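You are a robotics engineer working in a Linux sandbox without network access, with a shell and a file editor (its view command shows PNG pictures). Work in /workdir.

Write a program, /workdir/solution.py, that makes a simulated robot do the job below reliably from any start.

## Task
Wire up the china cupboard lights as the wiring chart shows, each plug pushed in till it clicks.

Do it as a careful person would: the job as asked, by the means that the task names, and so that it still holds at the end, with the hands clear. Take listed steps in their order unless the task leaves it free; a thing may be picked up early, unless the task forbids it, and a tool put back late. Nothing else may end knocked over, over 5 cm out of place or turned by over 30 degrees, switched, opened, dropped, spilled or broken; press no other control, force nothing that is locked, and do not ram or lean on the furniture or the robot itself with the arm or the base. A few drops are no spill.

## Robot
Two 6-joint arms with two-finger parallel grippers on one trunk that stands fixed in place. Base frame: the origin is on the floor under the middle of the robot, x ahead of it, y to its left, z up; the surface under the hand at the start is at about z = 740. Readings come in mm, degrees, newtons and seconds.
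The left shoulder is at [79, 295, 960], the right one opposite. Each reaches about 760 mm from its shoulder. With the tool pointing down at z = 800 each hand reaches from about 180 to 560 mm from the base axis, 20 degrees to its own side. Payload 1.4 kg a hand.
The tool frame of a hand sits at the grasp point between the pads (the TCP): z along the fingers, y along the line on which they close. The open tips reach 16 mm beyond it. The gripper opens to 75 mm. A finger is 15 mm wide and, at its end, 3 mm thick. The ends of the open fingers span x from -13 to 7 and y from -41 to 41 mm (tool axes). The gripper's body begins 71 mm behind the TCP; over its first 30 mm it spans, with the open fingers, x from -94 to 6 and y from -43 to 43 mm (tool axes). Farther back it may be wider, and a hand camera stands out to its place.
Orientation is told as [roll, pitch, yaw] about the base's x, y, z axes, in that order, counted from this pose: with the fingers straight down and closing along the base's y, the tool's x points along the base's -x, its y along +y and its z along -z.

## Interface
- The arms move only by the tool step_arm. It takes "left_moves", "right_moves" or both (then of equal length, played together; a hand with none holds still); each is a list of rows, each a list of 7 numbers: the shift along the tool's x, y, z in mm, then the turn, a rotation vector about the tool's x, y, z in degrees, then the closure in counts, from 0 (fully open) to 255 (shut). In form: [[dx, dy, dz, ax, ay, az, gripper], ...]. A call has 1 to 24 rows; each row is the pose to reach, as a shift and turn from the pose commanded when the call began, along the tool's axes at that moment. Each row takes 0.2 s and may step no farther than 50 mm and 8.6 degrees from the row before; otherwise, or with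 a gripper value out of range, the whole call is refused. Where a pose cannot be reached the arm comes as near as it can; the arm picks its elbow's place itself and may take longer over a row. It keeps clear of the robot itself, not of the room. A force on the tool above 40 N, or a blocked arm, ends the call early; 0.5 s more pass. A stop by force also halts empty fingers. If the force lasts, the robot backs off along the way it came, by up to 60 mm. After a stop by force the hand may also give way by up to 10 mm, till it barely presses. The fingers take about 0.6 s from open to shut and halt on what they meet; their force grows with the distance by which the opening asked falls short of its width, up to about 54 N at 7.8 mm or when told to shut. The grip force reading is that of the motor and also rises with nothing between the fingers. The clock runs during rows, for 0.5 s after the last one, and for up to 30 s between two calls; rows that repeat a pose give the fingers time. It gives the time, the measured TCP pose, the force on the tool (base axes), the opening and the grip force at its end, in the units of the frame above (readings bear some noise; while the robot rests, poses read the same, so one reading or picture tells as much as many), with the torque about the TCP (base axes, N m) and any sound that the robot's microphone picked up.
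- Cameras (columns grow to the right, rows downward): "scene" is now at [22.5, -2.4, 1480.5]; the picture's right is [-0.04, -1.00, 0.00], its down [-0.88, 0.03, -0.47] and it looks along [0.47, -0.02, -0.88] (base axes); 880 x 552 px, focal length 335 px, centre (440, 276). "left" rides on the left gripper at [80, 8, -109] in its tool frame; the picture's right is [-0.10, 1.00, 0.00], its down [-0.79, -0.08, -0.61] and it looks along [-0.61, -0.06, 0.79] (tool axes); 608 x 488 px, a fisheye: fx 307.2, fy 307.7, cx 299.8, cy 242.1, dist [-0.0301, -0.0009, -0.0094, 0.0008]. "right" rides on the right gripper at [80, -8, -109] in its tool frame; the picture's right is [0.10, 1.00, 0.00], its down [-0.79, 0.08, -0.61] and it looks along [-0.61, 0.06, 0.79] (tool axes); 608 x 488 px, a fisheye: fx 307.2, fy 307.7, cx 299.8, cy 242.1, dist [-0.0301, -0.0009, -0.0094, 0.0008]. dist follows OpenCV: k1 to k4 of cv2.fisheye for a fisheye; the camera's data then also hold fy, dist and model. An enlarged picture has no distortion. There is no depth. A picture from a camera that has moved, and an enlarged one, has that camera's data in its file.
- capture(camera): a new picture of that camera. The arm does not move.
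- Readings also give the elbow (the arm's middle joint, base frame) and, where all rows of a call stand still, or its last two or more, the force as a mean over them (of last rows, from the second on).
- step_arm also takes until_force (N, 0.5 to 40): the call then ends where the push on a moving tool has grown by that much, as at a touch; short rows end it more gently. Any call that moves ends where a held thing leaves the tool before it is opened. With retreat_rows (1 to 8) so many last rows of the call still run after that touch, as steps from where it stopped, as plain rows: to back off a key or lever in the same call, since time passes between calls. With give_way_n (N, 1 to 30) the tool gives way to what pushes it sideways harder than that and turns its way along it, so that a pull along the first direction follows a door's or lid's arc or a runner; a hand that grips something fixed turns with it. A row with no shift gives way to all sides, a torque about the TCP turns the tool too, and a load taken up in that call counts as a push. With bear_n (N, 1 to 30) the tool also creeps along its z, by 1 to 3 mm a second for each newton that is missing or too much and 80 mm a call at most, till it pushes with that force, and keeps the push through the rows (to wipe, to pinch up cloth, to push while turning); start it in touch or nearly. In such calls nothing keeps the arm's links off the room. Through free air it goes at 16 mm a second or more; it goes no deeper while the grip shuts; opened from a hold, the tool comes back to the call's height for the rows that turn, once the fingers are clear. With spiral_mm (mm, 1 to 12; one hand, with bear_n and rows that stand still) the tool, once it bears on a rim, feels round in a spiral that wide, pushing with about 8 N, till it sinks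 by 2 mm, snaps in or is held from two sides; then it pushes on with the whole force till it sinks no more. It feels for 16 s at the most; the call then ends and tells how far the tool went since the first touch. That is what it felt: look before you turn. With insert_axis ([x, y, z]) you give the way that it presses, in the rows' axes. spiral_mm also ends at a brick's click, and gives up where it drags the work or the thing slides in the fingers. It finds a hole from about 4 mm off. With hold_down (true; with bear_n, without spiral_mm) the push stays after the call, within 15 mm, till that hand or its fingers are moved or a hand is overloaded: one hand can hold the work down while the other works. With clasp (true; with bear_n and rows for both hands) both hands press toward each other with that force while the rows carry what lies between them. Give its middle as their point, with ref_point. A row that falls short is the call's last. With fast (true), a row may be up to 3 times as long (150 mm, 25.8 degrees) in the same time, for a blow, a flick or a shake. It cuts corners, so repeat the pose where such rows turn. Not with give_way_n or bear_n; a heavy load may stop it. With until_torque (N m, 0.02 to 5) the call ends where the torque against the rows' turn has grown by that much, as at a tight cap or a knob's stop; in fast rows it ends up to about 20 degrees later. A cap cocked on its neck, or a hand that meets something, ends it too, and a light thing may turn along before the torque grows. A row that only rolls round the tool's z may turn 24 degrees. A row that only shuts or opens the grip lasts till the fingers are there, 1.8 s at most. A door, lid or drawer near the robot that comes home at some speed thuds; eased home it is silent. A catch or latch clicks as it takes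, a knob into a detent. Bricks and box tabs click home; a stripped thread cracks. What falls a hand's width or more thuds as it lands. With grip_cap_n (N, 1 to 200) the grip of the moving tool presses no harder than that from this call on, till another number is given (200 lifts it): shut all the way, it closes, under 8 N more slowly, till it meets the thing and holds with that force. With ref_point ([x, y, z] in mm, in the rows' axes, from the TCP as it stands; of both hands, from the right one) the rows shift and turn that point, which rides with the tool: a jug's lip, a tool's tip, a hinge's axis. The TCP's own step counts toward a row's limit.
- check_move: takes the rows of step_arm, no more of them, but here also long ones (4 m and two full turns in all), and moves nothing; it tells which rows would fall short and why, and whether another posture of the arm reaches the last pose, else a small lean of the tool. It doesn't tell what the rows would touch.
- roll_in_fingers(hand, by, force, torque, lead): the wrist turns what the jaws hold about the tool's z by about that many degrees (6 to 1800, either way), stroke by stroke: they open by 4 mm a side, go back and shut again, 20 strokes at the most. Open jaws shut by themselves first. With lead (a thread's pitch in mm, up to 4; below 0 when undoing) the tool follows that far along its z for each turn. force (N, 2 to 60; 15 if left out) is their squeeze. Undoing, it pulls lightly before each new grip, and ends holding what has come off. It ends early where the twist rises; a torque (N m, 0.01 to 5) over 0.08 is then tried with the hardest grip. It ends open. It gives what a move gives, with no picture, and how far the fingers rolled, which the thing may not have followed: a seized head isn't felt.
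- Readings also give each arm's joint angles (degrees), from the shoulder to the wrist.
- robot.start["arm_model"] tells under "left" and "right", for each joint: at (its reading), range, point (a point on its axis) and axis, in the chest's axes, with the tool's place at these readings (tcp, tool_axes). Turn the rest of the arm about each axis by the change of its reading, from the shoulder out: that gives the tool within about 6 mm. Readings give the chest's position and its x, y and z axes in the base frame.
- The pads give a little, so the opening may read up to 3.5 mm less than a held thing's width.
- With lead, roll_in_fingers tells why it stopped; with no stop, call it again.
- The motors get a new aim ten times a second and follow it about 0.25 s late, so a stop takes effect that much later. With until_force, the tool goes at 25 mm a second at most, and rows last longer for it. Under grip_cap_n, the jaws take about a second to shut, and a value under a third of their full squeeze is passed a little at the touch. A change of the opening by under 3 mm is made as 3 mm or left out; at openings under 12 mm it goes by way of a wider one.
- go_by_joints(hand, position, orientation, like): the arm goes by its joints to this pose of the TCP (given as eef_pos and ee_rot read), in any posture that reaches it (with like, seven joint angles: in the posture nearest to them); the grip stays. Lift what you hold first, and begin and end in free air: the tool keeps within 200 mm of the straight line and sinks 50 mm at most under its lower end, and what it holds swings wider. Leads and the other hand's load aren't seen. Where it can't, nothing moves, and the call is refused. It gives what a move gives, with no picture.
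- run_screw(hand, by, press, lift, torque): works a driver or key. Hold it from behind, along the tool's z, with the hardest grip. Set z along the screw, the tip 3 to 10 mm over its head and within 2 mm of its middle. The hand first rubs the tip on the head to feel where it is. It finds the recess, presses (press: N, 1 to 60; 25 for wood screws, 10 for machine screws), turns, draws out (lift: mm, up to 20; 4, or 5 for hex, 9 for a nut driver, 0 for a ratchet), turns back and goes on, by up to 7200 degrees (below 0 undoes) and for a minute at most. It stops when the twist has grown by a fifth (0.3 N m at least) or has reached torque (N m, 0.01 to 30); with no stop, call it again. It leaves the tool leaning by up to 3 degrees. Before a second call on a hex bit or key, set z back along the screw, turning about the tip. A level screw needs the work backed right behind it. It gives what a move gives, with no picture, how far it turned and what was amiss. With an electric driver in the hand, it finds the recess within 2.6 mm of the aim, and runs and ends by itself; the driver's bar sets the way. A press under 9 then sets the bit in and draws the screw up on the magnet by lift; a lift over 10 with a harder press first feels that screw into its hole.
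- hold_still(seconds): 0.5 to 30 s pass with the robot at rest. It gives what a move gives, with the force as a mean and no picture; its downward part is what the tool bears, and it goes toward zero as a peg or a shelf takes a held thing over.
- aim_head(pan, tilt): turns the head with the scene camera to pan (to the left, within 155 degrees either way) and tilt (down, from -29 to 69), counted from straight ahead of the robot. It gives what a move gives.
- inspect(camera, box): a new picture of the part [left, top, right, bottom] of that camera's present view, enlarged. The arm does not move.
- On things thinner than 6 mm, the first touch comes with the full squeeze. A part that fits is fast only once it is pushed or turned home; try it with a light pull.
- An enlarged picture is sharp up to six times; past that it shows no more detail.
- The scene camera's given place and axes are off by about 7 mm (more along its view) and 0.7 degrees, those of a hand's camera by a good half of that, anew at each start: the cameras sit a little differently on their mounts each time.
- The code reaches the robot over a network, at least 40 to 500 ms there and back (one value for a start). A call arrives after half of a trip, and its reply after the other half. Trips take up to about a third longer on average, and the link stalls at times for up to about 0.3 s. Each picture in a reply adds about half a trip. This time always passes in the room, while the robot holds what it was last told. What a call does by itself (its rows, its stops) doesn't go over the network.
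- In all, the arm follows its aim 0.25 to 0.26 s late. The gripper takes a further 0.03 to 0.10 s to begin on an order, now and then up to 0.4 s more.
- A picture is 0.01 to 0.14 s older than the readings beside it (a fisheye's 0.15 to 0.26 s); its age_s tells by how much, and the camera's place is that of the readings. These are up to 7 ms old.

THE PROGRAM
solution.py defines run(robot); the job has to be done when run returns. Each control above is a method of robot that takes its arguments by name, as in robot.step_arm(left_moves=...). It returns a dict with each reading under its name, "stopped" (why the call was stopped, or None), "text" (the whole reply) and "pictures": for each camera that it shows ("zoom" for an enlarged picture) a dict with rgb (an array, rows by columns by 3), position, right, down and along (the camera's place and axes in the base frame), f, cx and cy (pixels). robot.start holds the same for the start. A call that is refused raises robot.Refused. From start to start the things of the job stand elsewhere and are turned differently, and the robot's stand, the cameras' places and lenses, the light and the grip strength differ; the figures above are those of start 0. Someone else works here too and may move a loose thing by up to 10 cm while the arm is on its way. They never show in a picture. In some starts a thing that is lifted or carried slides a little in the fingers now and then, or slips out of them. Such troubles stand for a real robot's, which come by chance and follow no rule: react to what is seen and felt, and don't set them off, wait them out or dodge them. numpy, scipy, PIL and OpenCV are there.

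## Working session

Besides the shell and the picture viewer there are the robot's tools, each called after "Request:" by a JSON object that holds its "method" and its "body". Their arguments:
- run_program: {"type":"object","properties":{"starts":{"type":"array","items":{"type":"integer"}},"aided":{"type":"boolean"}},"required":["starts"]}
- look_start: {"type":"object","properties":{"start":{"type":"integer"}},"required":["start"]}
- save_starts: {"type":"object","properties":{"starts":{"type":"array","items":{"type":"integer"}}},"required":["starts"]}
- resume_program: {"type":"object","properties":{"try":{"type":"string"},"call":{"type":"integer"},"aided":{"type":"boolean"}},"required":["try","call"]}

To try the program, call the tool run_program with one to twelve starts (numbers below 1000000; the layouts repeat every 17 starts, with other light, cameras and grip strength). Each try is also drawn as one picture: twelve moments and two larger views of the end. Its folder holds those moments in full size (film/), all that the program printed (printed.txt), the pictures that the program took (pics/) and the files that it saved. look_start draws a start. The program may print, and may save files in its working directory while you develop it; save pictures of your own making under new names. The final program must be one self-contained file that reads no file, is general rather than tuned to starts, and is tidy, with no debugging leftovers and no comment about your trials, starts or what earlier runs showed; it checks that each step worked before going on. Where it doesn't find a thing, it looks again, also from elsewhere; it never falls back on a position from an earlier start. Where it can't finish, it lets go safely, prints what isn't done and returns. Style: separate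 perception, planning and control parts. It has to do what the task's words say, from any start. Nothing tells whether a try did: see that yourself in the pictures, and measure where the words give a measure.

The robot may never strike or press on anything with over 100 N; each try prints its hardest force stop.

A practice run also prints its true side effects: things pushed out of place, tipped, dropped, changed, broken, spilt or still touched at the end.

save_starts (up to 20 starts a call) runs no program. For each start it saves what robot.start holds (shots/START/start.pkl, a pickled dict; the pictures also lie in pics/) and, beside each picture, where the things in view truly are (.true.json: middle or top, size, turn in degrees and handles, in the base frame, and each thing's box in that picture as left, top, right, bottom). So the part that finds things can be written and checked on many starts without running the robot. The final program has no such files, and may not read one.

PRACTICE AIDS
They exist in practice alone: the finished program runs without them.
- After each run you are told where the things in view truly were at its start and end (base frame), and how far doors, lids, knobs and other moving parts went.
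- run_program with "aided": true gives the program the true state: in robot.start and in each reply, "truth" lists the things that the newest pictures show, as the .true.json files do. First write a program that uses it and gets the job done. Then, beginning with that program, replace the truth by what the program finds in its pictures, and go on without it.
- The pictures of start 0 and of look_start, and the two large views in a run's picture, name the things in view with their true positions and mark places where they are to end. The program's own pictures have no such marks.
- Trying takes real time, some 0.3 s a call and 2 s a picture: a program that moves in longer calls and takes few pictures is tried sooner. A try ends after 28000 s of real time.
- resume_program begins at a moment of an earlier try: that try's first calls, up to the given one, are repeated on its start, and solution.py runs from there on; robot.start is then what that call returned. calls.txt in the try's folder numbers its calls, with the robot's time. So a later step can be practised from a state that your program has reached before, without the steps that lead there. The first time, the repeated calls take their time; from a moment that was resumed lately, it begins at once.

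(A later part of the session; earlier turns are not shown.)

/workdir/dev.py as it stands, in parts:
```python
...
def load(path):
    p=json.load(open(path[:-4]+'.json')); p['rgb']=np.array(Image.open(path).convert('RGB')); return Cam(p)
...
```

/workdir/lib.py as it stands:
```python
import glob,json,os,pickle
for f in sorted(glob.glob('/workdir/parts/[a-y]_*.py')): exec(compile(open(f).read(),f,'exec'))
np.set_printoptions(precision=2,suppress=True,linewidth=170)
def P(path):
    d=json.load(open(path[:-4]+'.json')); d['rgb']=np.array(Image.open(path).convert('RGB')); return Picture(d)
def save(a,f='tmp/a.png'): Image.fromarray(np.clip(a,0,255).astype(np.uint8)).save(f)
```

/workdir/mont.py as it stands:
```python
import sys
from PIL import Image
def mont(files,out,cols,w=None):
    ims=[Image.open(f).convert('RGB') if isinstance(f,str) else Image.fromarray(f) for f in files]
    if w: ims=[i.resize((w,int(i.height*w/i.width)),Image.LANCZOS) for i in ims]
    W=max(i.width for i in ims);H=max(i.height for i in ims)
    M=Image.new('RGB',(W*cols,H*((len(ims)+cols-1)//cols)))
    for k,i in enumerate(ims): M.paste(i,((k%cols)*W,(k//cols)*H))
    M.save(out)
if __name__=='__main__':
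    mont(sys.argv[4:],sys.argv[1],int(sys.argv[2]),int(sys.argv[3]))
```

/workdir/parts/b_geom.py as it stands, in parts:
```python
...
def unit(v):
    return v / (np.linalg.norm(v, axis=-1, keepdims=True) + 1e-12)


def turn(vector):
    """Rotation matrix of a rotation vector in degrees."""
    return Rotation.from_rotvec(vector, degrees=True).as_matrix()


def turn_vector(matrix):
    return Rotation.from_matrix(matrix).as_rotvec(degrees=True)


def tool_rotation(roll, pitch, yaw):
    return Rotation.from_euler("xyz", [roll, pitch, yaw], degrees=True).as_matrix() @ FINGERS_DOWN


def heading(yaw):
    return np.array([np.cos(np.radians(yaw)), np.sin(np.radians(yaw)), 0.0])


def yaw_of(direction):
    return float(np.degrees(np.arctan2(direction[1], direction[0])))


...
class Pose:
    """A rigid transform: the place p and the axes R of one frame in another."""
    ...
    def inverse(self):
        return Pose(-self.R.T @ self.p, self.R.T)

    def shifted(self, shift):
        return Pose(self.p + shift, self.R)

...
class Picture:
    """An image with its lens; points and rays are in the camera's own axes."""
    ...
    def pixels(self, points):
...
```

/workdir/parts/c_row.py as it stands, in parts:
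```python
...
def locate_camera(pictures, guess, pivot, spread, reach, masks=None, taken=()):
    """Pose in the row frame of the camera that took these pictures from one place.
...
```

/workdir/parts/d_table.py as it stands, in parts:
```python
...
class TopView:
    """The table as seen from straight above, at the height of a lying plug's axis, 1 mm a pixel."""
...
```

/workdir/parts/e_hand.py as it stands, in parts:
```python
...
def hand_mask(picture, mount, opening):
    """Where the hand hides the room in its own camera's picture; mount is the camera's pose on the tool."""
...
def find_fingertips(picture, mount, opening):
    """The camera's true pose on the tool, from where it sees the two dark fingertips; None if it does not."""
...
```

View /workdir/tmp/m.png

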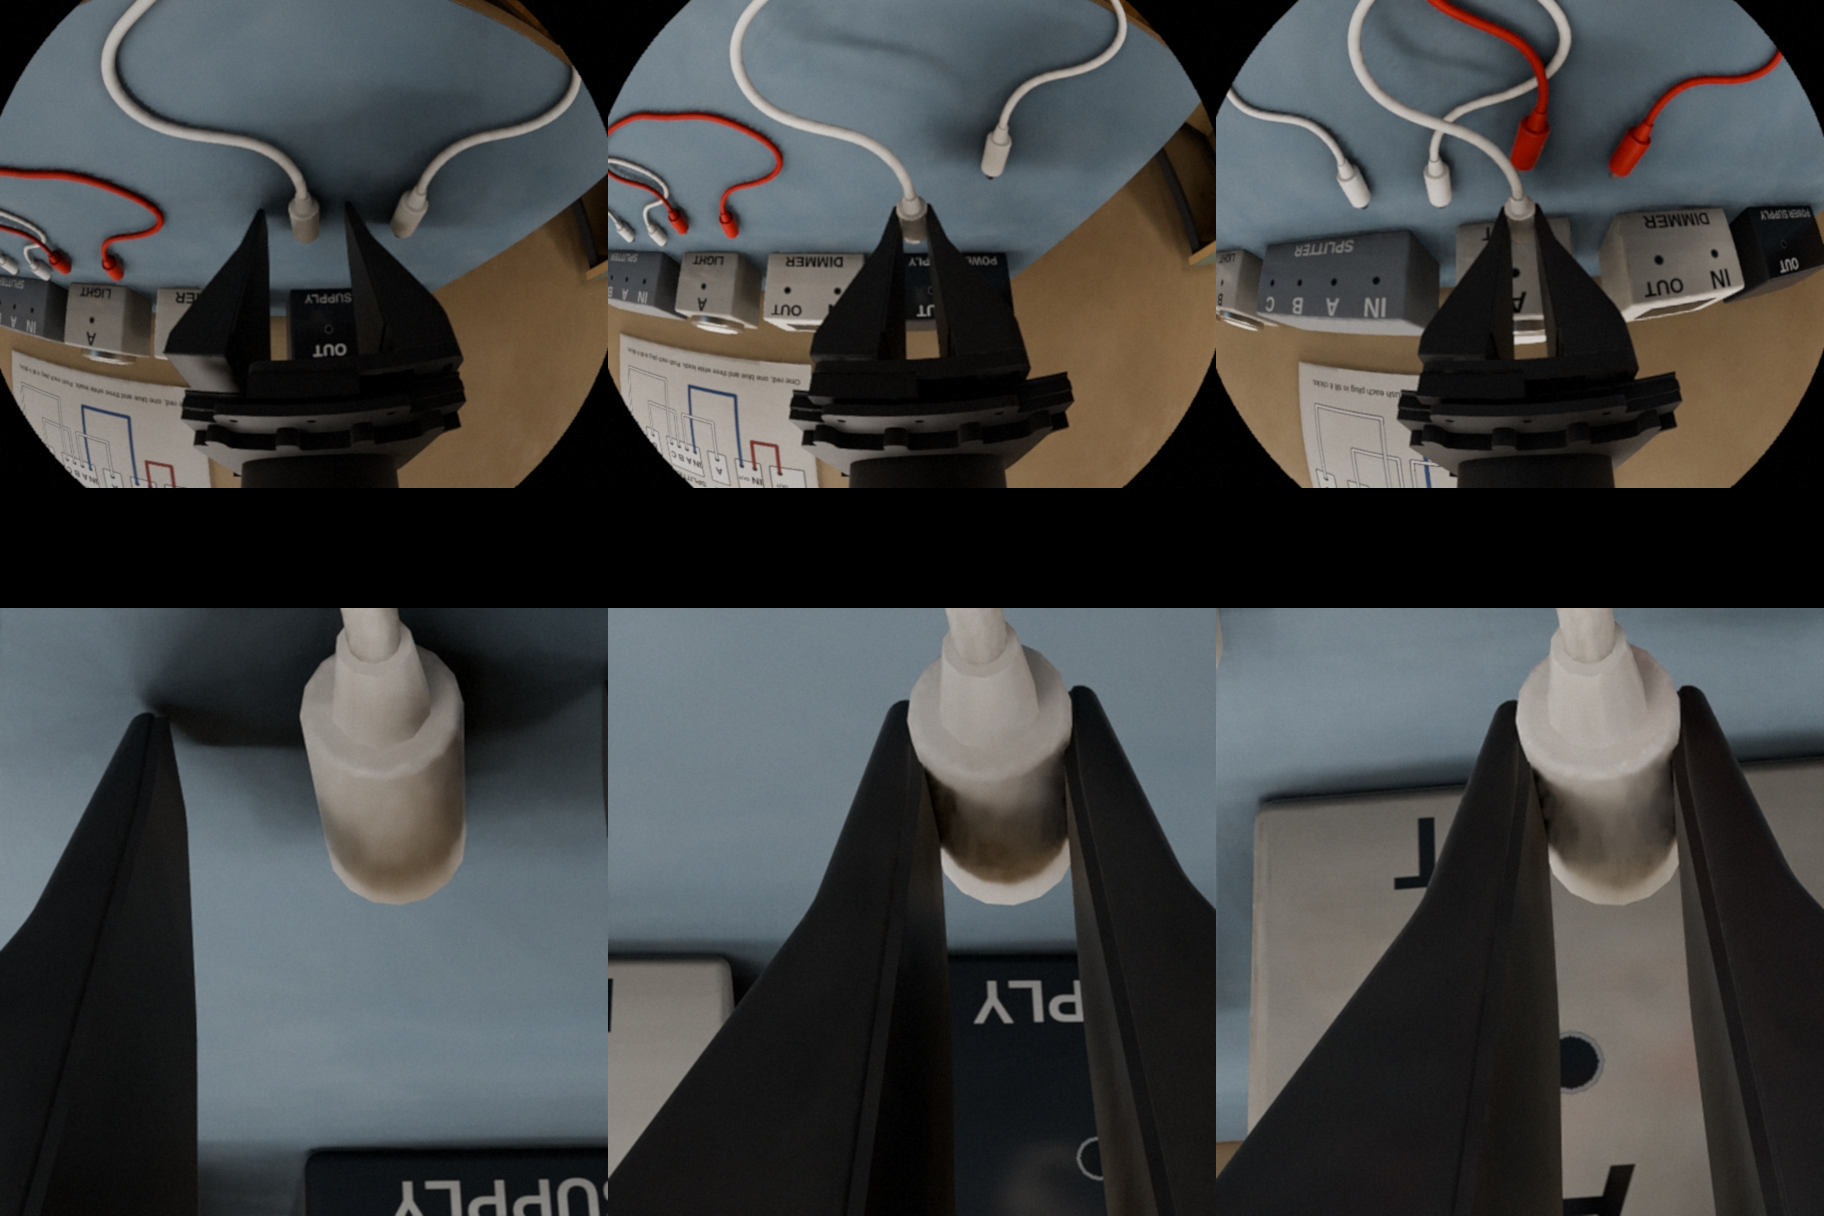

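```bash
cd /workdir; mkdir -p exp; cp solution.py exp/explore006.py; cat > exp/common.py <<'EOF'
import numpy as np, pickle, time
from scipy.spatial.transform import Rotation as Rot
np.set_printoptions(precision=1,suppress=True,linewidth=170)
R0=np.diag([-1.,1,-1])
def rot(rpy): return Rot.from_euler('xyz',rpy,degrees=True).as_matrix()@R0
class Arm:
    def __init__(s,robot,side):
        s.robot,s.side=robot,side; s.read(robot.start); s.cp,s.cR=s.p,s.R; s.grip=0
    def read(s,r):
        s.r=r; s.p=np.array(r[s.side+'_eef_pos']); s.R=rot(r[s.side+'_ee_rot']); s.F=np.array(r[s.side+'_contact_force'])
    def go(s,p,R=None,step=30,grip=None,hold=0,tag='',text=False,**kw):
        R=s.cR if R is None else R
        if grip is not None: s.grip=grip
        d=s.cR.T@(np.array(p)-s.cp); w=Rot.from_matrix(s.cR.T@R).as_rotvec(degrees=True)
        n=int(max(1,np.ceil(np.linalg.norm(d)/step),np.ceil(np.linalg.norm(w)/6)))
        rows=[[*map(float,d*k/n),*map(float,w*k/n),s.grip] for k in list(range(1,n+1))+[n]*hold]
        r=s.robot.step_arm(**{s.side+'_moves':rows},**kw); s.read(r)
        s.cp,s.cR=np.array(p,float),R
        print(tag,'t',r['clock'],'p',s.p,'err',np.round(s.p-s.cp,1),np.round(Rot.from_matrix(s.R@s.cR.T).as_rotvec(degrees=True),1),'F',s.F,'w',r[s.side+'_gripper_width'],r['stopped'] or '')
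        if text: print('   TEXT',[l for l in r['text'].split('\n') if not l.startswith(('left_','right_','chest','head','clock'))], [k for k in r if not k.startswith(('left_','right_'))])
        if r['stopped']: s.cp,s.cR=s.p,s.R
        return r
EOF
cat exp/common.py > solution.py; cat >> solution.py <<'EOF'
def run(robot):
    A=Arm(robot,'left'); A.grip=255; A.cp=np.array([465,73,790.]); A.cR=rot([0,-30,0])
    def pics():
        robot.capture(camera='left'); r=robot.inspect(camera='left',box=[245,180,355,290])
        t=min((t for t in r['truth'] if t['name']=='white plug'),key=lambda t:np.linalg.norm(t['centre']-A.p))
        print('   truth',t['centre'],t['yaw'],t['tilt'])
        return np.array(t['centre'],float)
    S=np.array([535,70,778.])
    for gap in (12,5,5):
        c=pics(); A.go(A.cp+(S-[22.5+gap,0,0]-c),step=10)
    pics()
    for k in range(14):
        A.go(A.cp+[2,0,0],text=True,tag='push')
        if k%3==2: pics()
    pics()
    A.go(A.cp-[8,0,0]); A.go(A.cp,grip=170,hold=4); pics(); A.go(A.cp+[-25,0,40]); pics(); robot.capture(camera='scene')
EOF
```

```text
(no output)
```

Request:
{"method": "resume_program", "body": {"try": "006_start4", "call": 69, "aided": true}}

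```text
start 4: the program ran to its end; ended at 109 s after 43 calls; force stops 0; side effects: none; picture: runs/007_start4/film.png
truly, at the start (base frame, mm): red lead middle [374.0, 127.0, 744.0]; red plug middle [460.0, 134.0, 746.0], turned -102.0 degrees; red plug middle [450.0, 84.0, 747.0], turned -104.0 degrees; blue lead middle [388.0, -229.0, 742.0]; blue plug middle [473.0, -243.0, 746.0], turned -116.0 degrees; blue plug middle [452.0, -288.0, 746.0], turned -116.0 degrees; white lead middle [296.0, 284.0, 742.0]; white plug middle [373.0, 322.0, 746.0], turned -81.0 degrees; white plug middle [381.0, 273.0, 746.0], turned -81.0 degrees; white lead middle [390.0, 25.0, 742.0]; white plug middle [475.0, 34.0, 746.0], turned -100.0 degrees; white plug middle [466.0, -14.0, 746.0], turned -101.0 degrees; white lead middle [397.0, -371.0, 742.0]; white plug middle [484.0, -366.0, 746.0], turned -104.0 degrees; white plug middle [472.0, -414.0, 746.0], turned -103.0 degrees
truly, at the end (base frame, mm): red lead middle [373.0, 127.0, 744.0]; red plug middle [460.0, 134.0, 746.0], turned -102.0 degrees; red plug middle [450.0, 85.0, 747.0], turned -101.0 degrees; blue lead middle [388.0, -229.0, 742.0]; blue plug middle [473.0, -243.0, 746.0], turned -116.0 degrees; blue plug middle [452.0, -288.0, 746.0], turned -116.0 degrees; white lead middle [383.0, 112.0, 746.0]; white plug middle [380.0, 254.0, 747.0], turned 0.0 degrees; white plug middle [506.0, 78.0, 747.0], turned -92.0 degrees; white lead middle [390.0, 25.0, 742.0]; white plug middle [475.0, 34.0, 747.0], turned -101.0 degrees; white plug middle [466.0, -14.0, 746.0], turned -101.0 degrees; white lead middle [397.0, -371.0, 742.0]; white plug middle [484.0, -366.0, 746.0],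 turned -104.0 degrees; white plug middle [472.0, -414.0, 746.0], turned -103.0 degrees
hest axes', 'head pan, tilt', 'truth', 'pictures']
push t 93.0 p [507.5  67.8 792.2] err [-14.    1.8   2.2] [ 1.2  2.4 -0.4] F [-5.1  1.4  2.8] w 11.3 
   TEXT ["left joints allow a turn about the tool's z of: [150.0, -90.0]"] ['stopped', 'text', 'clock', "left joints allow a turn about the tool's z of", 'chest position', 'chest axes', 'head pan, tilt', 'truth', 'pictures']
   truth [512.0, 69.0, 779.0] -90.0 87
push t 95.2 p [507.6  67.8 792.3] err [-15.9   1.8   2.3] [ 1.3  2.6 -0.4] F [-6.6  1.3  3.9] w 11.3 
   TEXT ["left joints allow a turn about the tool's z of: [150.0, -90.0]"] ['stopped', 'text', 'clock', "left joints allow a turn about the tool's z of", 'chest position', 'chest axes', 'head pan, tilt', 'truth', 'pictures']
push t 96.3 p [507.7  67.9 792.4] err [-17.8   1.9   2.4] [ 1.4  3.  -0.5] F [-5.6  1.5  2.5] w 11.3 
   TEXT ["left joints allow a turn about the tool's z of: [150.0, -90.0]"] ['stopped', 'text', 'clock', "left joints allow a turn about the tool's z of", 'chest position', 'chest axes', 'head pan, tilt', 'truth', 'pictures']
push t 97.4 p [508.   68.1 792.6] err [-19.5   2.1   2.6] [ 1.5  3.4 -0.6] F [-6.4  0.9  2.7] w 11.3 
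   TEXT ["left joints allow a turn about the tool's z of: [150.0, -90.0]"] ['stopped', 'text', 'clock', "left joints allow a turn about the tool's z of", 'chest position', 'chest axes', 'head pan, tilt', 'truth', 'pictures']
   truth [512.0, 69.0, 780.0] -90.0 86
push t 99.6 p [508.   68.1 792.7] err [-21.5   2.1   2.7] [ 1.6  3.8 -0.8] F [-8.   2.2  4.8] w 11.3 
   TEXT ["left joints allow a turn about the tool's z of: [150.0, -90.0]"] ['stopped', 'text', 'clock', "left joints allow a turn about the tool's z of", 'chest position', 'chest axes', 'head pan, tilt', 'truth', 'pictures']
push t 100.7 p [508.2  68.1 792.8] err [-23.3   2.1   2.8] [ 1.8  4.2 -0.8] F [-7.2  2.2  4.6] w 11.3 
   TEXT ["left joints allow a turn about the tool's z of: [150.0, -90.0]"] ['stopped', 'text', 'clock', "left joints allow a turn about the tool's z of", 'chest position', 'chest axes', 'head pan, tilt', 'truth', 'pictures']
   truth [513.0, 69.0, 780.0] -90.0 86
 t 103.0 p [507.8  67.8 793. ] err [-15.7   1.8   3. ] [ 1.4  3.3 -0.8] F [-2.5 -0.9  5.4] w 11.3 
 t 105.1 p [516.3  63.  794.3] err [-7.2 -3.   4.3] [ 0.2  1.3 -0.7] F [-0.7 -1.5  2.8] w 25.3 
   truth [506.0, 78.0, 747.0] -92.0 90
 t 107.5 p [502.7  65.4 829.7] err [ 4.2 -0.6 -0.3] [-0.2 -0.1  0.1] F [ 0.4 -0.8 -0.7] w 25.3 
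   truth [506.0, 78.0, 747.0] -92.0 90
```

```bash
cd /workdir; grep -v TEXT runs/007_start4/printed.txt | head -24; ls runs/007_start4/pics/*.png | tail -30 | xargs -n1 basename | tr '\n' ' '
```

```text
   truth [471.0, 78.0, 775.0] -89.0 89
 t 75.2 p [492.6  64.9 794.6] err [-1.9 -0.1  1.6] [ 0.2 -0.3  0.1] F [-3.2  2.1 -0.1] w 11.3 
   truth [500.0, 68.0, 782.0] -89.0 90
 t 77.5 p [499.2  69.4 789.5] err [-2.8  2.4  0.5] [0.3 0.  0.2] F [-2.2  1.4  0.8] w 11.3 
   truth [506.0, 71.0, 777.0] -89.0 90
 t 79.7 p [501.8  67.7 790.1] err [-1.7  1.7  0.1] [ 0.2 -0.2  0.3] F [-1.9  1.6  0. ] w 11.3 
   truth [508.0, 70.0, 777.0] -89.0 90
push t 82.0 p [504.   66.7 791. ] err [-1.5  0.7  1. ] [ 0.2 -0.2  0.3] F [-2.1  0.7 -0.4] w 11.3 
push t 83.0 p [505.7  66.2 791.4] err [-1.8  0.2  1.4] [ 0.2 -0.1  0.3] F [-3.2  0.6 -0.8] w 11.3 
push t 84.1 p [506.1  66.9 791.2] err [-3.4  0.9  1.2] [0.3 0.3 0.2] F [-4.8  3.6  1.3] w 11.3 
   truth [512.0, 69.0, 779.0] -89.0 89
push t 86.4 p [506.3  67.  791.4] err [-5.2  1.   1.4] [0.6 0.7 0.1] F [-3.2  1.1  0.7] w 11.3 
push t 87.5 p [506.5  67.1 791.6] err [-7.   1.1  1.6] [0.7 0.9 0.1] F [-2.7  1.   0.9] w 11.3 
push t 88.5 p [506.7  67.4 791.7] err [-8.8  1.4  1.7] [ 0.8  1.2 -0.1] F [-4.9  1.6  2.7] w 11.3 
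   truth [512.0, 69.0, 779.0] -89.0 88
push t 90.8 p [506.9  67.4 791.9] err [-10.6   1.4   1.9] [ 1.   1.6 -0.2] F [-4.4  1.8  2.4] w 11.3 
push t 91.9 p [507.   67.5 792.1] err [-12.5   1.5   2.1] [ 1.2  2.  -0.2] F [-4.2  0.1  1.8] w 11.3 
push t 93.0 p [507.5  67.8 792.2] err [-14.    1.8   2.2] [ 1.2  2.4 -0.4] F [-5.1  1.4  2.8] w 11.3 
   truth [512.0, 69.0, 779.0] -90.0 87
push t 95.2 p [507.6  67.8 792.3] err [-15.9   1.8   2.3] [ 1.3  2.6 -0.4] F [-6.6  1.3  3.9] w 11.3 
push t 96.3 p [507.7  67.9 792.4] err [-17.8   1.9   2.4] [ 1.4  3.  -0.5] F [-5.6  1.5  2.5] w 11.3 
push t 97.4 p [508.   68.1 792.6] err [-19.5   2.1   2.6] [ 1.5  3.4 -0.6] F [-6.4  0.9  2.7] w 11.3 
   truth [512.0, 69.0, 780.0] -90.0 86
push t 99.6 p [508.   68.1 792.7] err [-21.5   2.1   2.7] [ 1.6  3.8 -0.8] F [-8.   2.2  4.8] w 11.3 
083_scene.png 084_left.png 085_zoom.png 087_left.png 088_zoom.png 091_left.png 092_zoom.png 094_left.png 095_zoom.png 100_left.png 101_zoom.png 106_left.png 107_zoom.png 111_left.png 112_zoom.png 117_left.png 118_zoom.png 122_left.png 123_zoom.png 127_left.png 128_zoom.png 130_left.png 131_zoom.png 132_scene.png 
```

```bash
cd /workdir; d=runs/007_start4/pics; python mont.py tmp/m.png 3 500 $d/085_zoom.png $d/088_zoom.png $d/092_zoom.png $d/095_zoom.png $d/101_zoom.png $d/123_zoom.png
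```

```text
(no output)
```

View /workdir/tmp/m.png

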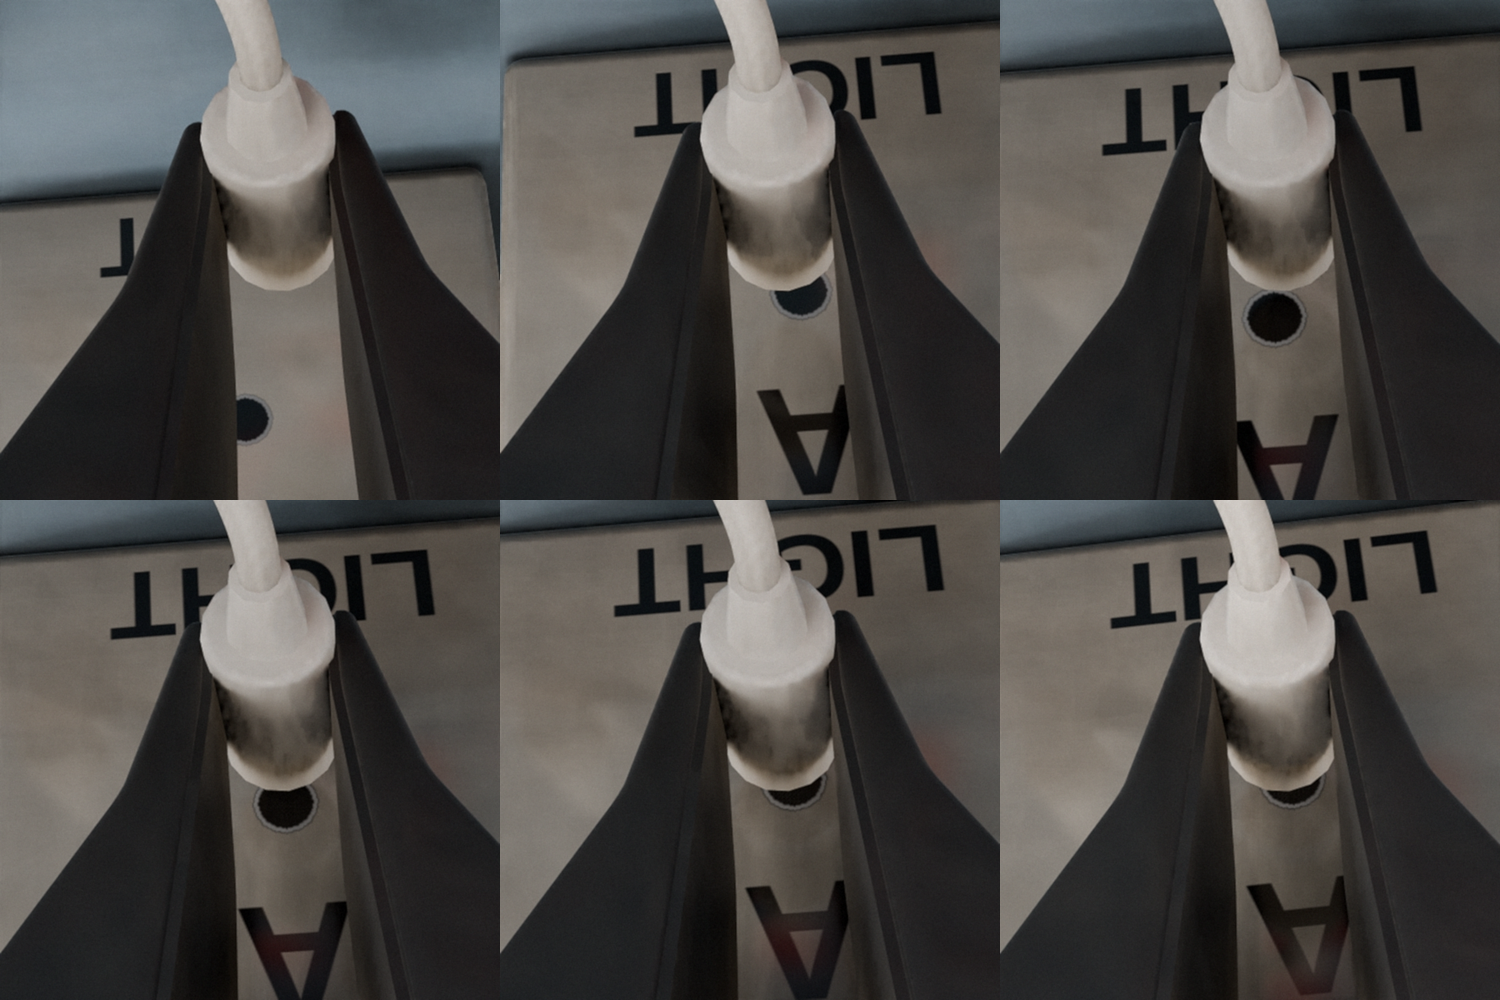

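```bash
cd /workdir; sed -n 68,84p runs/007_start4/calls.txt; cat exp/common.py > solution.py; cat >> solution.py <<'EOF'
def run(robot):
    A=Arm(robot,'left'); A.grip=255; A.cp=np.array([503.5,66,790.]); A.cR=rot([0,-30,0])
    def pics():
        robot.capture(camera='left'); r=robot.inspect(camera='left',box=[245,180,355,290])
        t=min((t for t in r['truth'] if t['name']=='white plug'),key=lambda t:np.linalg.norm(t['centre']-A.p))
        print('   truth',t['centre'],t['yaw'],t['tilt'])
        return np.array(t['centre'],float)
    A.go(A.cp+[4,0,0]); pics()
    ax=list(map(float,A.cR.T@[1,0,0]))
    r=A.go(A.cp,hold=3,bear_n=25,spiral_mm=4,insert_axis=ax); print(r['text']); pics()
    A.go(A.cp,grip=170,hold=4,text=True); pics(); A.go(A.cp+[-25,0,40]); pics(); robot.capture(camera='scene')
EOF
```

```text
68 71.6 s inspect
69 72.2 s capture
70 72.8 s capture
71 73.3 s inspect
72 75.2 s step_arm
73 75.6 s capture
74 76.2 s inspect
75 77.5 s step_arm
76 77.9 s capture
77 78.5 s inspect
78 79.7 s step_arm
79 80.1 s capture
80 80.7 s inspect
81 82.0 s step_arm
82 83.0 s step_arm
83 84.1 s step_arm
84 84.5 s capture
```

Request:
{"method": "resume_program", "body": {"try": "007_start4", "call": 80, "aided": true}}

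```text
start 4: the program ran to its end; ended at 110 s after 13 calls; force stops 0; side effects: none; picture: runs/008_start4/film.png
truly, at the start (base frame, mm): red lead middle [374.0, 127.0, 744.0]; red plug middle [460.0, 134.0, 746.0], turned -102.0 degrees; red plug middle [450.0, 84.0, 747.0], turned -104.0 degrees; blue lead middle [388.0, -229.0, 742.0]; blue plug middle [473.0, -243.0, 746.0], turned -116.0 degrees; blue plug middle [452.0, -288.0, 746.0], turned -116.0 degrees; white lead middle [296.0, 284.0, 742.0]; white plug middle [373.0, 322.0, 746.0], turned -81.0 degrees; white plug middle [381.0, 273.0, 746.0], turned -81.0 degrees; white lead middle [390.0, 25.0, 742.0]; white plug middle [475.0, 34.0, 746.0], turned -100.0 degrees; white plug middle [466.0, -14.0, 746.0], turned -101.0 degrees; white lead middle [397.0, -371.0, 742.0]; white plug middle [484.0, -366.0, 746.0], turned -104.0 degrees; white plug middle [472.0, -414.0, 746.0], turned -103.0 degrees
truly, at the end (base frame, mm): red lead middle [374.0, 127.0, 744.0]; red plug middle [460.0, 134.0, 746.0], turned -102.0 degrees; red plug middle [450.0, 85.0, 747.0], turned -103.0 degrees; blue lead middle [388.0, -229.0, 742.0]; blue plug middle [473.0, -243.0, 746.0], turned -116.0 degrees; blue plug middle [452.0, -288.0, 746.0], turned -116.0 degrees; white lead middle [381.0, 112.0, 746.0]; white plug middle [380.0, 254.0, 747.0], turned 0.0 degrees; white plug middle [504.0, 75.0, 747.0], turned -94.0 degrees; white lead middle [390.0, 25.0, 742.0]; white plug middle [475.0, 34.0, 747.0], turned -101.0 degrees; white plug middle [466.0, -14.0, 746.0], turned -101.0 degrees; white lead middle [397.0, -371.0, 742.0]; white plug middle [484.0, -366.0, 746.0],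 turned -104.0 degrees; white plug middle [472.0, -414.0, 746.0], turned -103.0 degrees
 t 82.0 p [505.2  67.  790. ] err [-2.3  1.   0. ] [ 0.2 -0.1  0.2] F [-2.1  0.4 -0.2] w 11.3 
   truth [511.0, 69.0, 777.0] -89.0 90
 t 102.6 p [506.5  65.2 785.4] err [-1.  -0.8 -4.6] [ 3.8 14.9 -1. ] F [-12.8   7.1   4. ] w 11.3 
clock: 102.6
left_eef_pos: [506.5, 65.2, 785.4]
left_ee_rot: [3.8, -15.0, -2.5]
left_contact_force: [-12.8, 7.1, 4.0]
left_mean force: [-12.37, 3.61, 3.69]
left_ft_torque: [-0.24, -0.44, -0.04]
left_gripper_width: 11.3
left_finger_force: 56.6
left_joint angles: [28.9, 60.2, 0.0, 57.7, 50.3, 100.0, 25.8]
left_elbow: [278.0, 180.1, 1091.0]
right_eef_pos: [237.3, -484.3, 1031.4]
right_ee_rot: [-0.7, 0.0, -0.2]
right_contact_force: [1.0, -0.1, 1.1]
right_mean force: [0.0, 0.0, 0.0]
right_ft_torque: [-0.02, -0.03, -0.01]
right_gripper_width: 75.0
right_finger_force: 0.1
right_joint angles: [-39.4, 4.0, 0.0, 88.7, 86.8, 90.6, -39.2]
right_elbow: [90.1, -323.9, 1223.2]
left joints allow a turn about the tool's z of: [150.0, -90.0]
the left tool went since the first touch: [-1.8, -0.6, 4.9]
chest position: [-0.4, 0.0, 960.0]
chest axes: [[1.0, 0.0, 0.0004], [0.0, 1.0, -0.0001], [-0.0004, 0.0001, 1.0]]
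head pan, tilt: [-14.0, 62.4]
   truth [508.0, 69.0, 771.0] -90.0 74
 t 105.9 p [506.7  66.7 786.6] err [-0.8  0.7 -3.4] [ 4.3 15.  -0.9] F [-13.4   6.3   4.3] w 24.6 
   TEXT ["left joints allow a turn about the tool's z of: [150.0, -90.0]"] ['stopped', 'text', 'clock', "left joints allow a turn about the tool's z of", 'chest position', 'chest axes', 'head pan, tilt', 'truth', 'pictures']
   truth [504.0, 75.0, 747.0] -94.0 90
 t 108.3 p [523.6  45.3 823.8] err [ 41.1 -20.7  -6.2] [-1.2  6.1 -0.7] F [ 2.  -1.7 -0.2] w 25.3 
   truth [504.0, 75.0, 747.0] -94.0 90
```

```bash
cd /workdir; cat runs/005_start0/solution.py t_tab.py t_hand.py; python - <<'EOF'
import pickle,numpy as np
np.set_printoptions(precision=3,suppress=True,linewidth=150)
d=pickle.load(open('shots/4/start.pkl','rb'))
print([k for k in d])
for k,v in d['arm_model']['left'].items(): print(k,np.array(v).tolist())
EOF
sed -n 1,12p runs/005_start0/calls.txt
```

```text
import numpy as np, pickle
def run(robot):
    for h,y in (('left',470),('right',-500)):
        r=robot.go_by_joints(hand=h,position=[230,y,1000],orientation=[0,0,0])
    sc=robot.capture(camera='scene')['pictures']['scene']
    def px(P):
        d=np.array(P)-sc['position']
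        return np.stack([sc['cx']+sc['f']*(d@sc['right'])/(d@sc['along']), sc['cy']+sc['f']*(d@sc['down'])/(d@sc['along'])],-1)
    pl=np.array([t['centre'] for t in robot.start['truth'] if 'plug' in t['name']])
    yc=(pl[:,1].max()+pl[:,1].min())/2
    for y0,y1 in ((550,160),(200,-200),(-160,-550)):
        q=px([[x,y+yc,740] for x in (250,620) for y in (y0,y1)])
        b=[max(0,int(q[:,0].min())),int(q[:,1].min()),min(880,int(q[:,0].max())),int(q[:,1].max())]
        r=robot.inspect(camera='scene',box=b)
    pickle.dump(robot.start['truth'],open('truth.pkl','wb'))
    for h in('left','right'):
        robot.capture(camera=h)
from lib import *
import time
rows=[]
for s in [0,1,2,3,5,6,7,8,9,10,11,12]:
    pics=[P(f) for f in sorted(glob.glob(f'runs/005_start{s}/pics/*zoom.png'))]
    row=Pose([530,-80,740],np.eye(3))
    g=row.inverse()@pics[0].stated_pose
    cam,cov,good=locate_camera(pics,g,g.p,[60,120,15,.6,.6,3],(200,110))
    t=time.time()
    tv=TopView(pics,cam,(-300,-460),(20,580))
    pl=[p for c in COLOURS for p in tv.plugs(c)]
    t=time.time()-t
    tr=[x for x in json.load(open(f'shots/{s}/pics/000_scene.true.json'))['things'] if 'plug' in x['name']]
    rb=pics[0].stated_pose@cam.inverse()
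    T=np.array([x['centre'] for x in tr]); A=[];B=[];dy=[]
    for p in pl:
        q=rb(p.middle); k=np.argmin(np.linalg.norm((T-q)[:,:2],axis=1))
        if np.linalg.norm((T[k]-q)[:2])<26: A.append(p.middle[:2]);B.append(T[k,:2]); dy.append(wrap(p.yaw-tr[k]['yaw']-90))
    A=np.array(A)@[1,1j];B=np.array(B)@[1,1j]
    c=np.linalg.lstsq(np.c_[A,np.ones(len(A))],B,rcond=None)[0]
    print(s,len(pl),len(A),'scale %.4f rot %.2f'%(abs(c[0]),np.degrees(np.angle(c[0]))),np.round(c[1],1),'res %.1f'%np.abs(A*c[0]+c[1]-B).max(),'yaw',np.array(dy).astype(int),np.array([p.score for p in pl]),round(t,1))
    if s in(2,9,11,12):
        m=np.stack([tv.masks['red']+tv.masks['white'],tv.masks['white']+tv.pins*.6,tv.masks['blue']+tv.masks['white']],-1)*255+tv.plain[...,None]*30
        rows.append(m[::-1,::-1])
save(np.vstack([np.hstack(rows[:2]),np.hstack(rows[2:])]))
from lib import *
import time
L=pickle.load(open('runs/004_start4/log.pkl','rb'))
row=Pose([535,-90,740],np.eye(3))
ims=[];obs=[]
for i,(tag,c,p,r) in enumerate(L):
    if c not in('left','right'): continue
    pics=[Picture(p),Picture(L[i+1][2])]
    tool=Pose(r[c+'_eef_pos'],tool_rotation(*r[c+'_ee_rot'])); mount=tool.inverse()@pics[0].stated_pose
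    g=row.inverse()@pics[0].stated_pose; piv=row.inverse()(tool.p)
    masks=[hand_mask(q,mount,r[c+'_gripper_width']) for q in pics]
    t=time.time()
    res=locate_camera(pics,g,piv,[8,8,8,4,4,4],(40,35),masks)
    if res is None: print(tag,piv,'fail')
    else:
        cam,cov,good=res
        tt=cam@mount.inverse()
        rs,_=sighting_equations(good,cam,piv)
        print(tag,piv,tt.p-piv,turn_vector(cam.R@g.R.T),len(good),np.sqrt(np.diag(cov)),'rms %.2f'%rs.std(),round(time.time()-t,1))
    if i>=len(L)-7:
        for q,m in zip(pics,masks):
            im=q.rgb*1.3+m[...,None]*[50,0,0]; im=np.pad(im,((0,608-im.shape[0]),(0,0),(0,0))); ims.append(im)
save(np.hstack([ims[0],ims[-2],ims[-1]]))
['stopped', 'text', 'clock', 'left_eef_pos', 'left_ee_rot', 'left_contact_force', 'left_ft_torque', 'left_gripper_width', 'left_finger_force', 'left_joint angles', 'left_elbow', 'right_eef_pos', 'right_ee_rot', 'right_contact_force', 'right_ft_torque', 'right_gripper_width', 'right_finger_force', 'right_joint angles', 'right_elbow', 'chest position', 'chest axes', 'head pan, tilt', 'pictures', 'arm_model']
at [-26.55, 5.09, 0.0, 98.61, 75.86, 90.57, -26.42]
range [[-148.0, 173.0], [-88.0, 118.0], [0.0, 0.0], [2.0, 175.0], [-88.0, 88.0], [2.0, 178.0], [-118.0, 118.0]]
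point [[60.0, 300.0, -40.9], [77.9, 308.9, 0.0], [77.9, 308.9, 0.0], [98.9, 319.4, 263.0], [324.5, 432.1, 263.2], [360.3, 450.1, 189.5], [325.1, 432.9, 153.9]]
axis [[0.0, 0.0, -1.0], [-0.447, 0.8945, 0.0], [0.0, 0.0, 0.0], [-0.447, 0.8945, 0.0], [-0.447, 0.8945, 0.0], [0.8945, 0.447, 0.0077], [-0.0024, -0.0124, 0.9999]]
slides [False, False, False, False, False, False, False]
tcp [281.4, 434.4, 22.8]
tool_axes [[-1.0, -0.0022, -0.0024], [-0.0023, 0.9999, 0.0124], [0.0024, 0.0124, -0.9999]]
1 1.6 s go_by_joints
2 3.6 s go_by_joints
3 3.9 s capture
4 4.4 s inspect
5 4.9 s inspect
6 5.4 s inspect
7 5.9 s capture
8 6.5 s capture
```

```bash
cd /workdir; cat > parts/h_kin.py <<'EOF'

# ======================================================================================
# Planning: what an arm can reach, and how it yields
# ======================================================================================

JOINT_STIFFNESS = np.array([80.0, 80.0, 80.0, 40.0, 10.0, 10.0])  # N m a radian, from the shoulder to the wrist


class Kinematics:
    """One arm's joints, from the robot's own model of them; poses are in the base frame."""

    def __init__(self, model, chest):
        self.moving = [k for k, axis in enumerate(model["axis"]) if np.any(axis)]
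        self.home = np.array(model["at"], float)[self.moving]
        self.limits = np.array(model["range"], float)[self.moving].T
        self.points = chest(np.array(model["point"])[self.moving])
        self.axes = unit(np.array(model["axis"])[self.moving]) @ chest.R.T
        self.tool = chest @ Pose(model["tcp"], Rotation.from_matrix(np.array(model["tool_axes"]).T).as_matrix())

    def forward(self, angles):
        """The tool's pose, and its Jacobian in mm and radians for each radian of the joints."""
        moved, axes, points = Pose(np.zeros(3), np.eye(3)), [], []
        for point, axis, R in zip(self.points, self.axes, turn(self.axes * (angles - self.home)[:, None])):
            axes.append(moved.R @ axis)
            points.append(moved(point))
            moved = moved @ Pose(point - R @ point, R)
        tool = moved @ self.tool
        return tool, np.hstack([np.cross(axes, tool.p - np.array(points)), axes]).T

    def solve(self, pose, angles=None, margin=3.0):
        """Joint angles for a pose, at least margin inside their limits; None if there are none."""
        angles, weights = self.home if angles is None else angles, np.repeat([1.0, 150.0], 3)
        least = np.inf
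        for attempt in range(40):
            tool, jacobian = self.forward(angles)
            miss = weights * np.r_[pose.p - tool.p, np.radians(turn_vector(pose.R @ tool.R.T))]
            size = np.linalg.norm(miss)
            if size < 0.1:
                return angles
            if attempt > 12 and size > 0.97 * least:
                break
            least, jacobian = min(least, size), weights[:, None] * jacobian
            change = np.degrees(np.linalg.solve(jacobian.T @ jacobian + 30 * np.eye(6), jacobian.T @ miss))
            angles = np.clip(angles + change * min(1, 20 / np.abs(change).max()),
                             self.limits[0] + margin, self.limits[1] - margin)
        return None

    def leaning(self, pose, force, point, near):
        """The command that leaves the soft joints at this pose while a point of the tool pushes with a force."""
        angles = self.solve(pose, near, 0.0)
        angles = near if angles is None else angles
        tool, jacobian = self.forward(angles)
        torques = jacobian.T @ np.r_[force, np.cross(point - pose.p, force)] / 1000
        return pose @ tool.inverse() @ self.forward(angles + np.degrees(torques / JOINT_STIFFNESS))[0]
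EOF
cat > parts/m_arm.py <<'EOF'

# ======================================================================================
# Control: one arm and its camera
# ======================================================================================

HAND_ZOOM = 110
FULL_OPENING = 75.0


def closure(opening):
    return int(np.clip(round(255 * (1 - opening / FULL_OPENING)), 0, 255))


def between(a, b, share):
    return Pose(a.p + share * (b.p - a.p), turn(share * turn_vector(b.R @ a.R.T)) @ a.R)


class Arm:
    """Moves a hand to true poses in the row frame, by keeping track of how far its readings are off."""

    def __init__(self, robot, side):
        self.robot, self.side, self.sign = robot, side, 1 if side == "left" else -1
        start = robot.start
        chest = Pose(start["chest position"], np.array(start["chest axes"]).T)
        self.kinematics = Kinematics(start["arm_model"][side], chest)
        self.row = Pose(np.zeros(3), np.eye(3))
        self.shift, self.twist = np.zeros(3), np.eye(3)
        self._read(start)
        self.commanded, self.closure = self.reading, closure(self.opening)
        self.mount = self.reading.inverse() @ Picture(start["pictures"][side]).stated_pose

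    def _read(self, reply):
        self.reply = reply
        self.reading = Pose(reply[self.side + "_eef_pos"], tool_rotation(*reply[self.side + "_ee_rot"]))
        self.force = np.array(reply[self.side + "_contact_force"], float)
        self.opening = reply[self.side + "_gripper_width"]
        self.angles = np.array(reply[self.side + "_joint angles"], float)[self.kinematics.moving]

    @property
    def pose(self):
        """Where the tool truly is."""
        read = self.row.inverse() @ self.reading
        return Pose(read.p + self.shift, self.twist @ read.R)

    @property
    def camera(self):
        return self.pose @ self.mount

    def as_read(self, pose):
        """What the readings say when the tool truly is at this pose."""
        return self.row @ Pose(pose.p - self.shift, self.twist.T @ pose.R)

    def command(self, poses, **options):
        """Play these commanded poses, one a row; False if the robot stopped on the way."""
        for first in range(0, len(poses), 24):
            batch = poses[first:first + 24]
            steps = [self.commanded.inverse() @ pose for pose in batch]
            rows = [[*step.p.tolist(), *turn_vector(step.R).tolist(), self.closure] for step in steps]
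            self._read(self.robot.step_arm(**{self.side + "_moves": rows}, **options))
            self.commanded = self.reading if self.reply["stopped"] else batch[-1]
            if self.reply["stopped"]:
                return False
        return True

    def glide(self, targets, step, rest=0, **options):
        """Move the command through these poses along straight lines, by at most step mm a row."""
        poses = [self.commanded]
        for target in targets:
            origin = poses[-1]
            count = int(np.ceil(max(np.linalg.norm(target.p - origin.p) / step, 1e-3,
                                    np.linalg.norm(turn_vector(target.R @ origin.R.T)) / 7.5)))
            poses += [between(origin, target, k / count) for k in range(1, count + 1)]
        return self.command(poses[1:] + poses[-1:] * rest, **options)

    def move(self, *targets, step=25.0, rest=0, **options):
        return self.glide([self.as_read(target) for target in targets], step, rest, **options)

    def grip(self, opening, rest=4):
        self.closure = closure(opening)
        return self.command([self.commanded] * rest)

    def photograph(self, spot=None, size=HAND_ZOOM):
        """The camera's whole view, or an enlarged part of it round a spot given in tool axes."""
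        if spot is None:
            reply = self.robot.capture(camera=self.side)
            self.lens = picture = Picture(reply["pictures"][self.side])
        else:
            middle = np.clip(self.lens.pixels(self.mount.inverse()(spot)), size / 2, self.lens.size - size / 2)
            corner = np.round(middle - size / 2).astype(int)
            reply = self.robot.inspect(camera=self.side, box=[*corner.tolist(), *(corner + size).tolist()])
            picture = Picture(reply["pictures"]["zoom"])
        self._read(reply)
        return picture

    def locate(self, pictures, taken=()):
        """Correct the tool's pose by the row's landmarks in these pictures; how sure that is, in mm, or None."""
        masks = [hand_mask(picture, self.mount, self.opening + 1.5) for picture in pictures]
        read = self.row.inverse() @ self.reading
        found = locate_camera(pictures, read @ self.mount, read.p, [10, 10, 10, 4, 4, 4], (40, 35), masks, taken)
        if found is None:
            return None
        tool = found[0] @ self.mount.inverse()
        self.shift, self.twist = tool.p - read.p, tool.R @ read.R.T
        return float(np.sqrt(np.trace(found[1][:3, :3])))
EOF
cat > build.sh <<'EOF'
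#!/bin/bash
# usage: build.sh [experiment main]
cd /workdir; if [ -n "$1" ]; then cat parts/[a-y]_*.py "$1" > solution.py; else cat parts/[a-z]_*.py > solution.py; fi; python -m py_compile solution.py && wc -l solution.py
EOF
chmod +x build.sh
python - <<'EOF'
from lib import *
import json
d='runs/006_start4/pics/'
for f in ('079_left','080_zoom'):
    j=json.load(open(d+f+'.json')); print(j)
EOF
```

```text
{'position': [339.8, 81.7, 842.6], 'right': [0.0834, 0.995, 0.0544], 'down': [0.3806, -0.0822, 0.9211], 'along': [0.921, -0.0562, -0.3855], 'f': 307.2, 'cx': 299.8, 'cy': 242.1, 'fy': 307.7, 'dist': [-0.0301, -0.0009, -0.0094, 0.0008], 'model': 'fisheye', 'age_s': 0.229}
{'position': [339.8, 81.7, 842.6], 'right': [0.0834, 0.995, 0.0544], 'down': [0.3805, -0.0822, 0.9211], 'along': [0.921, -0.0562, -0.3855], 'f': 1653.6, 'cx': 359.2, 'cy': 287.2, 'age_s': 0.241}
```

```bash
cd /workdir; cat > exp/collect.py <<'EOF'

import pickle
np.set_printoptions(precision=1,suppress=True,linewidth=170)
LOG=[]
def hand_pose(middle,yaw,pitch=-30,back=10,up=11):
    return Pose(middle-back*heading(yaw)+up*Z,tool_rotation(0,pitch,yaw))
def park(robot,A):
    A._read(robot.go_by_joints(hand=A.side,position=[230,A.sign*490,1000],orientation=[0,0,0])); A.commanded=Pose([230,A.sign*490,1000],FINGERS_DOWN)
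def survey(robot):
    sc=Picture(robot.capture(camera='scene')['pictures']['scene']); row=Pose([530,-80,740],np.eye(3)); pics=[]
    for y0,y1 in ((620,230),(270,-140),(-100,-500)):
        q=sc.pixels(sc.stated_pose.inverse()(row([[x,y,0] for x in (-290,90) for y in (y0,y1)])))
        b=np.r_[np.maximum(q.min(0),0),np.minimum(q.max(0),sc.size)].astype(int).tolist()
        pics.append(Picture(robot.inspect(camera='scene',box=b)['pictures']['zoom']))
    g=row.inverse()@pics[0].stated_pose
    cam,cov,good=locate_camera(pics,g,g.p,[60,120,15,.6,.6,3],(200,110))
    rb=pics[0].stated_pose@cam.inverse()
    ray=unit(rb.p-pics[0].stated_pose.p); p=rb.p+ray*(740-rb.p[2])/ray[2]*0.8
    tv=TopView(pics,cam,(-280,-460),(20,550))
    return Pose(p,turn(yaw_of(rb.R@X)*Z)),[p for c in COLOURS for p in tv.plugs(c)]
def snap(A,tag,**kw):
    pics=[A.photograph(),A.photograph(np.array([0,0,13.]),100)]
    s=A.locate(pics)
    tr=[t for t in A.reply['truth'] if 'plug' in t['name']]
    t=min(tr,key=lambda t:np.linalg.norm(t['centre']-A.reading.p)) if tr else None
    LOG.append(dict(tag=tag,side=A.side,pics=[{**p.__dict__,'rgb':p.rgb.astype(np.uint8),'stated_pose':None} for p in pics],mount=(A.mount.p,A.mount.R),pose=(A.pose.p,A.pose.R),sure=s,truth=t,opening=A.opening,**kw))
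    print(tag,A.side,'sure',s and round(s,2),'shift',A.shift,'twist',turn_vector(A.twist),'pose',A.pose.p,'w',A.opening)
    return pics
def refind(A,plug,pics):
    masks=[hand_mask(q,A.mount,A.opening+1.5) for q in pics]
    c=np.round(plug.middle[:2]).astype(int)
    f=TopView(pics,A.camera,c-70,c+70,masks).plugs(plug.colour)
    f=min(f,key=lambda p:np.linalg.norm(p.middle-plug.middle)); print('   seen',f.middle,f.yaw,round(f.score,2),'moved',f.middle-plug.middle)
    return f
def run(robot):
    arms=[Arm(robot,s) for s in ('left','right')]
    for A in arms: park(robot,A)
    robot.aim_head(pan=0,tilt=60)
    row,plugs=survey(robot); print('row',row.p,yaw_of(row.R@X))
    for A in arms: A.row=row
    first=True; calibrated=set()
    try:
      for colour in COLOURS:
        plug=max((p for p in plugs if p.colour==colour),key=lambda p:p.score)
        A=arms[0] if row(plug.middle)[1]>0 else arms[1]
        g=hand_pose(plug.middle,plug.yaw)
        A.closure=closure(30)
        A.move(Pose([*g.p[:2],190],g.R).shifted([-30,0,0]),g.shifted([-10,0,75]),rest=1)
        if A.side not in calibrated:
            A.photograph(); m=find_fingertips(A.photograph(np.array([0,0,10.]),150),A.mount,A.opening); print('mount',A.mount.p,m and m.p)
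            if m: A.mount=m; calibrated.add(A.side)
        plug=refind(A,plug,snap(A,'hover',colour=colour))
        g=hand_pose(plug.middle,plug.yaw); A.move(g.shifted([0,0,22]),step=12,rest=1)
        plug=refind(A,plug,snap(A,'low',colour=colour))
        g=hand_pose(plug.middle,plug.yaw); A.move(g.shifted([0,0,8]),g.shifted([0,0,-2]),step=4,rest=1)
        snap(A,'down',colour=colour,plug=plug.middle); print('   target',g.p,'F',A.force)
        A.grip(0,5); snap(A,'shut',colour=colour)
        A.move(g.shifted([0,0,50]),step=12,rest=1); snap(A,'lifted',colour=colour)
        name=min(SOCKETS,key=lambda s:abs(SOCKETS[s][1]-plug.middle[1])+500*(A.sign*row(SOCKETS[s])[1]<-40))
        S=SOCKETS[name]
        for gap in (22,7):
            A.move(hand_pose(S-[22.5+gap,0,0],0),step=12,rest=1); snap(A,'gap%d'%gap,colour=colour,socket=name)
        if first:
            first=False
            h=hand_pose(S-[22.5,0,12],0); A.move(h.shifted([-6,0,0]),step=4)
            for d,w in (((5,0,0),0),((15,0,0),0),((25,0,0),0),((25,5,0),0),((25,-5,0),0),((25,0,5),0),((25,0,5),-4),((35,0,10),-6),((45,0,12),-8),((15,0,0),0)):
                A.move(Pose(h.p+d,turn(w*Y)@h.R),step=3,rest=6)
                r=A.reply; T=np.array(r[A.side+'_ft_torque'])
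                LOG.append(dict(tag='press',side=A.side,q=A.angles,cmd=(A.commanded.p,A.commanded.R),read=(A.reading.p,A.reading.R),F=np.array(r[A.side+'_mean force']),T=T,model=robot.start['arm_model'][A.side]))
                print('press',d,w,A.reading.p-A.commanded.p,turn_vector(A.reading.R@A.commanded.R.T),r[A.side+'_mean force'],T*10,r['stopped'])
            A.move(h.shifted([-15,0,10]),step=4)
        A.move(g.shifted([0,0,45]),g.shifted([0,0,1]),step=10); A.grip(30); A.move(g.shifted([-10,0,75]),g.shifted([-30,0,180])); park(robot,A)
    finally:
        pickle.dump(LOG,open('log.pkl','wb'))
EOF
./build.sh exp/collect.py
```

```text
831 solution.py
```

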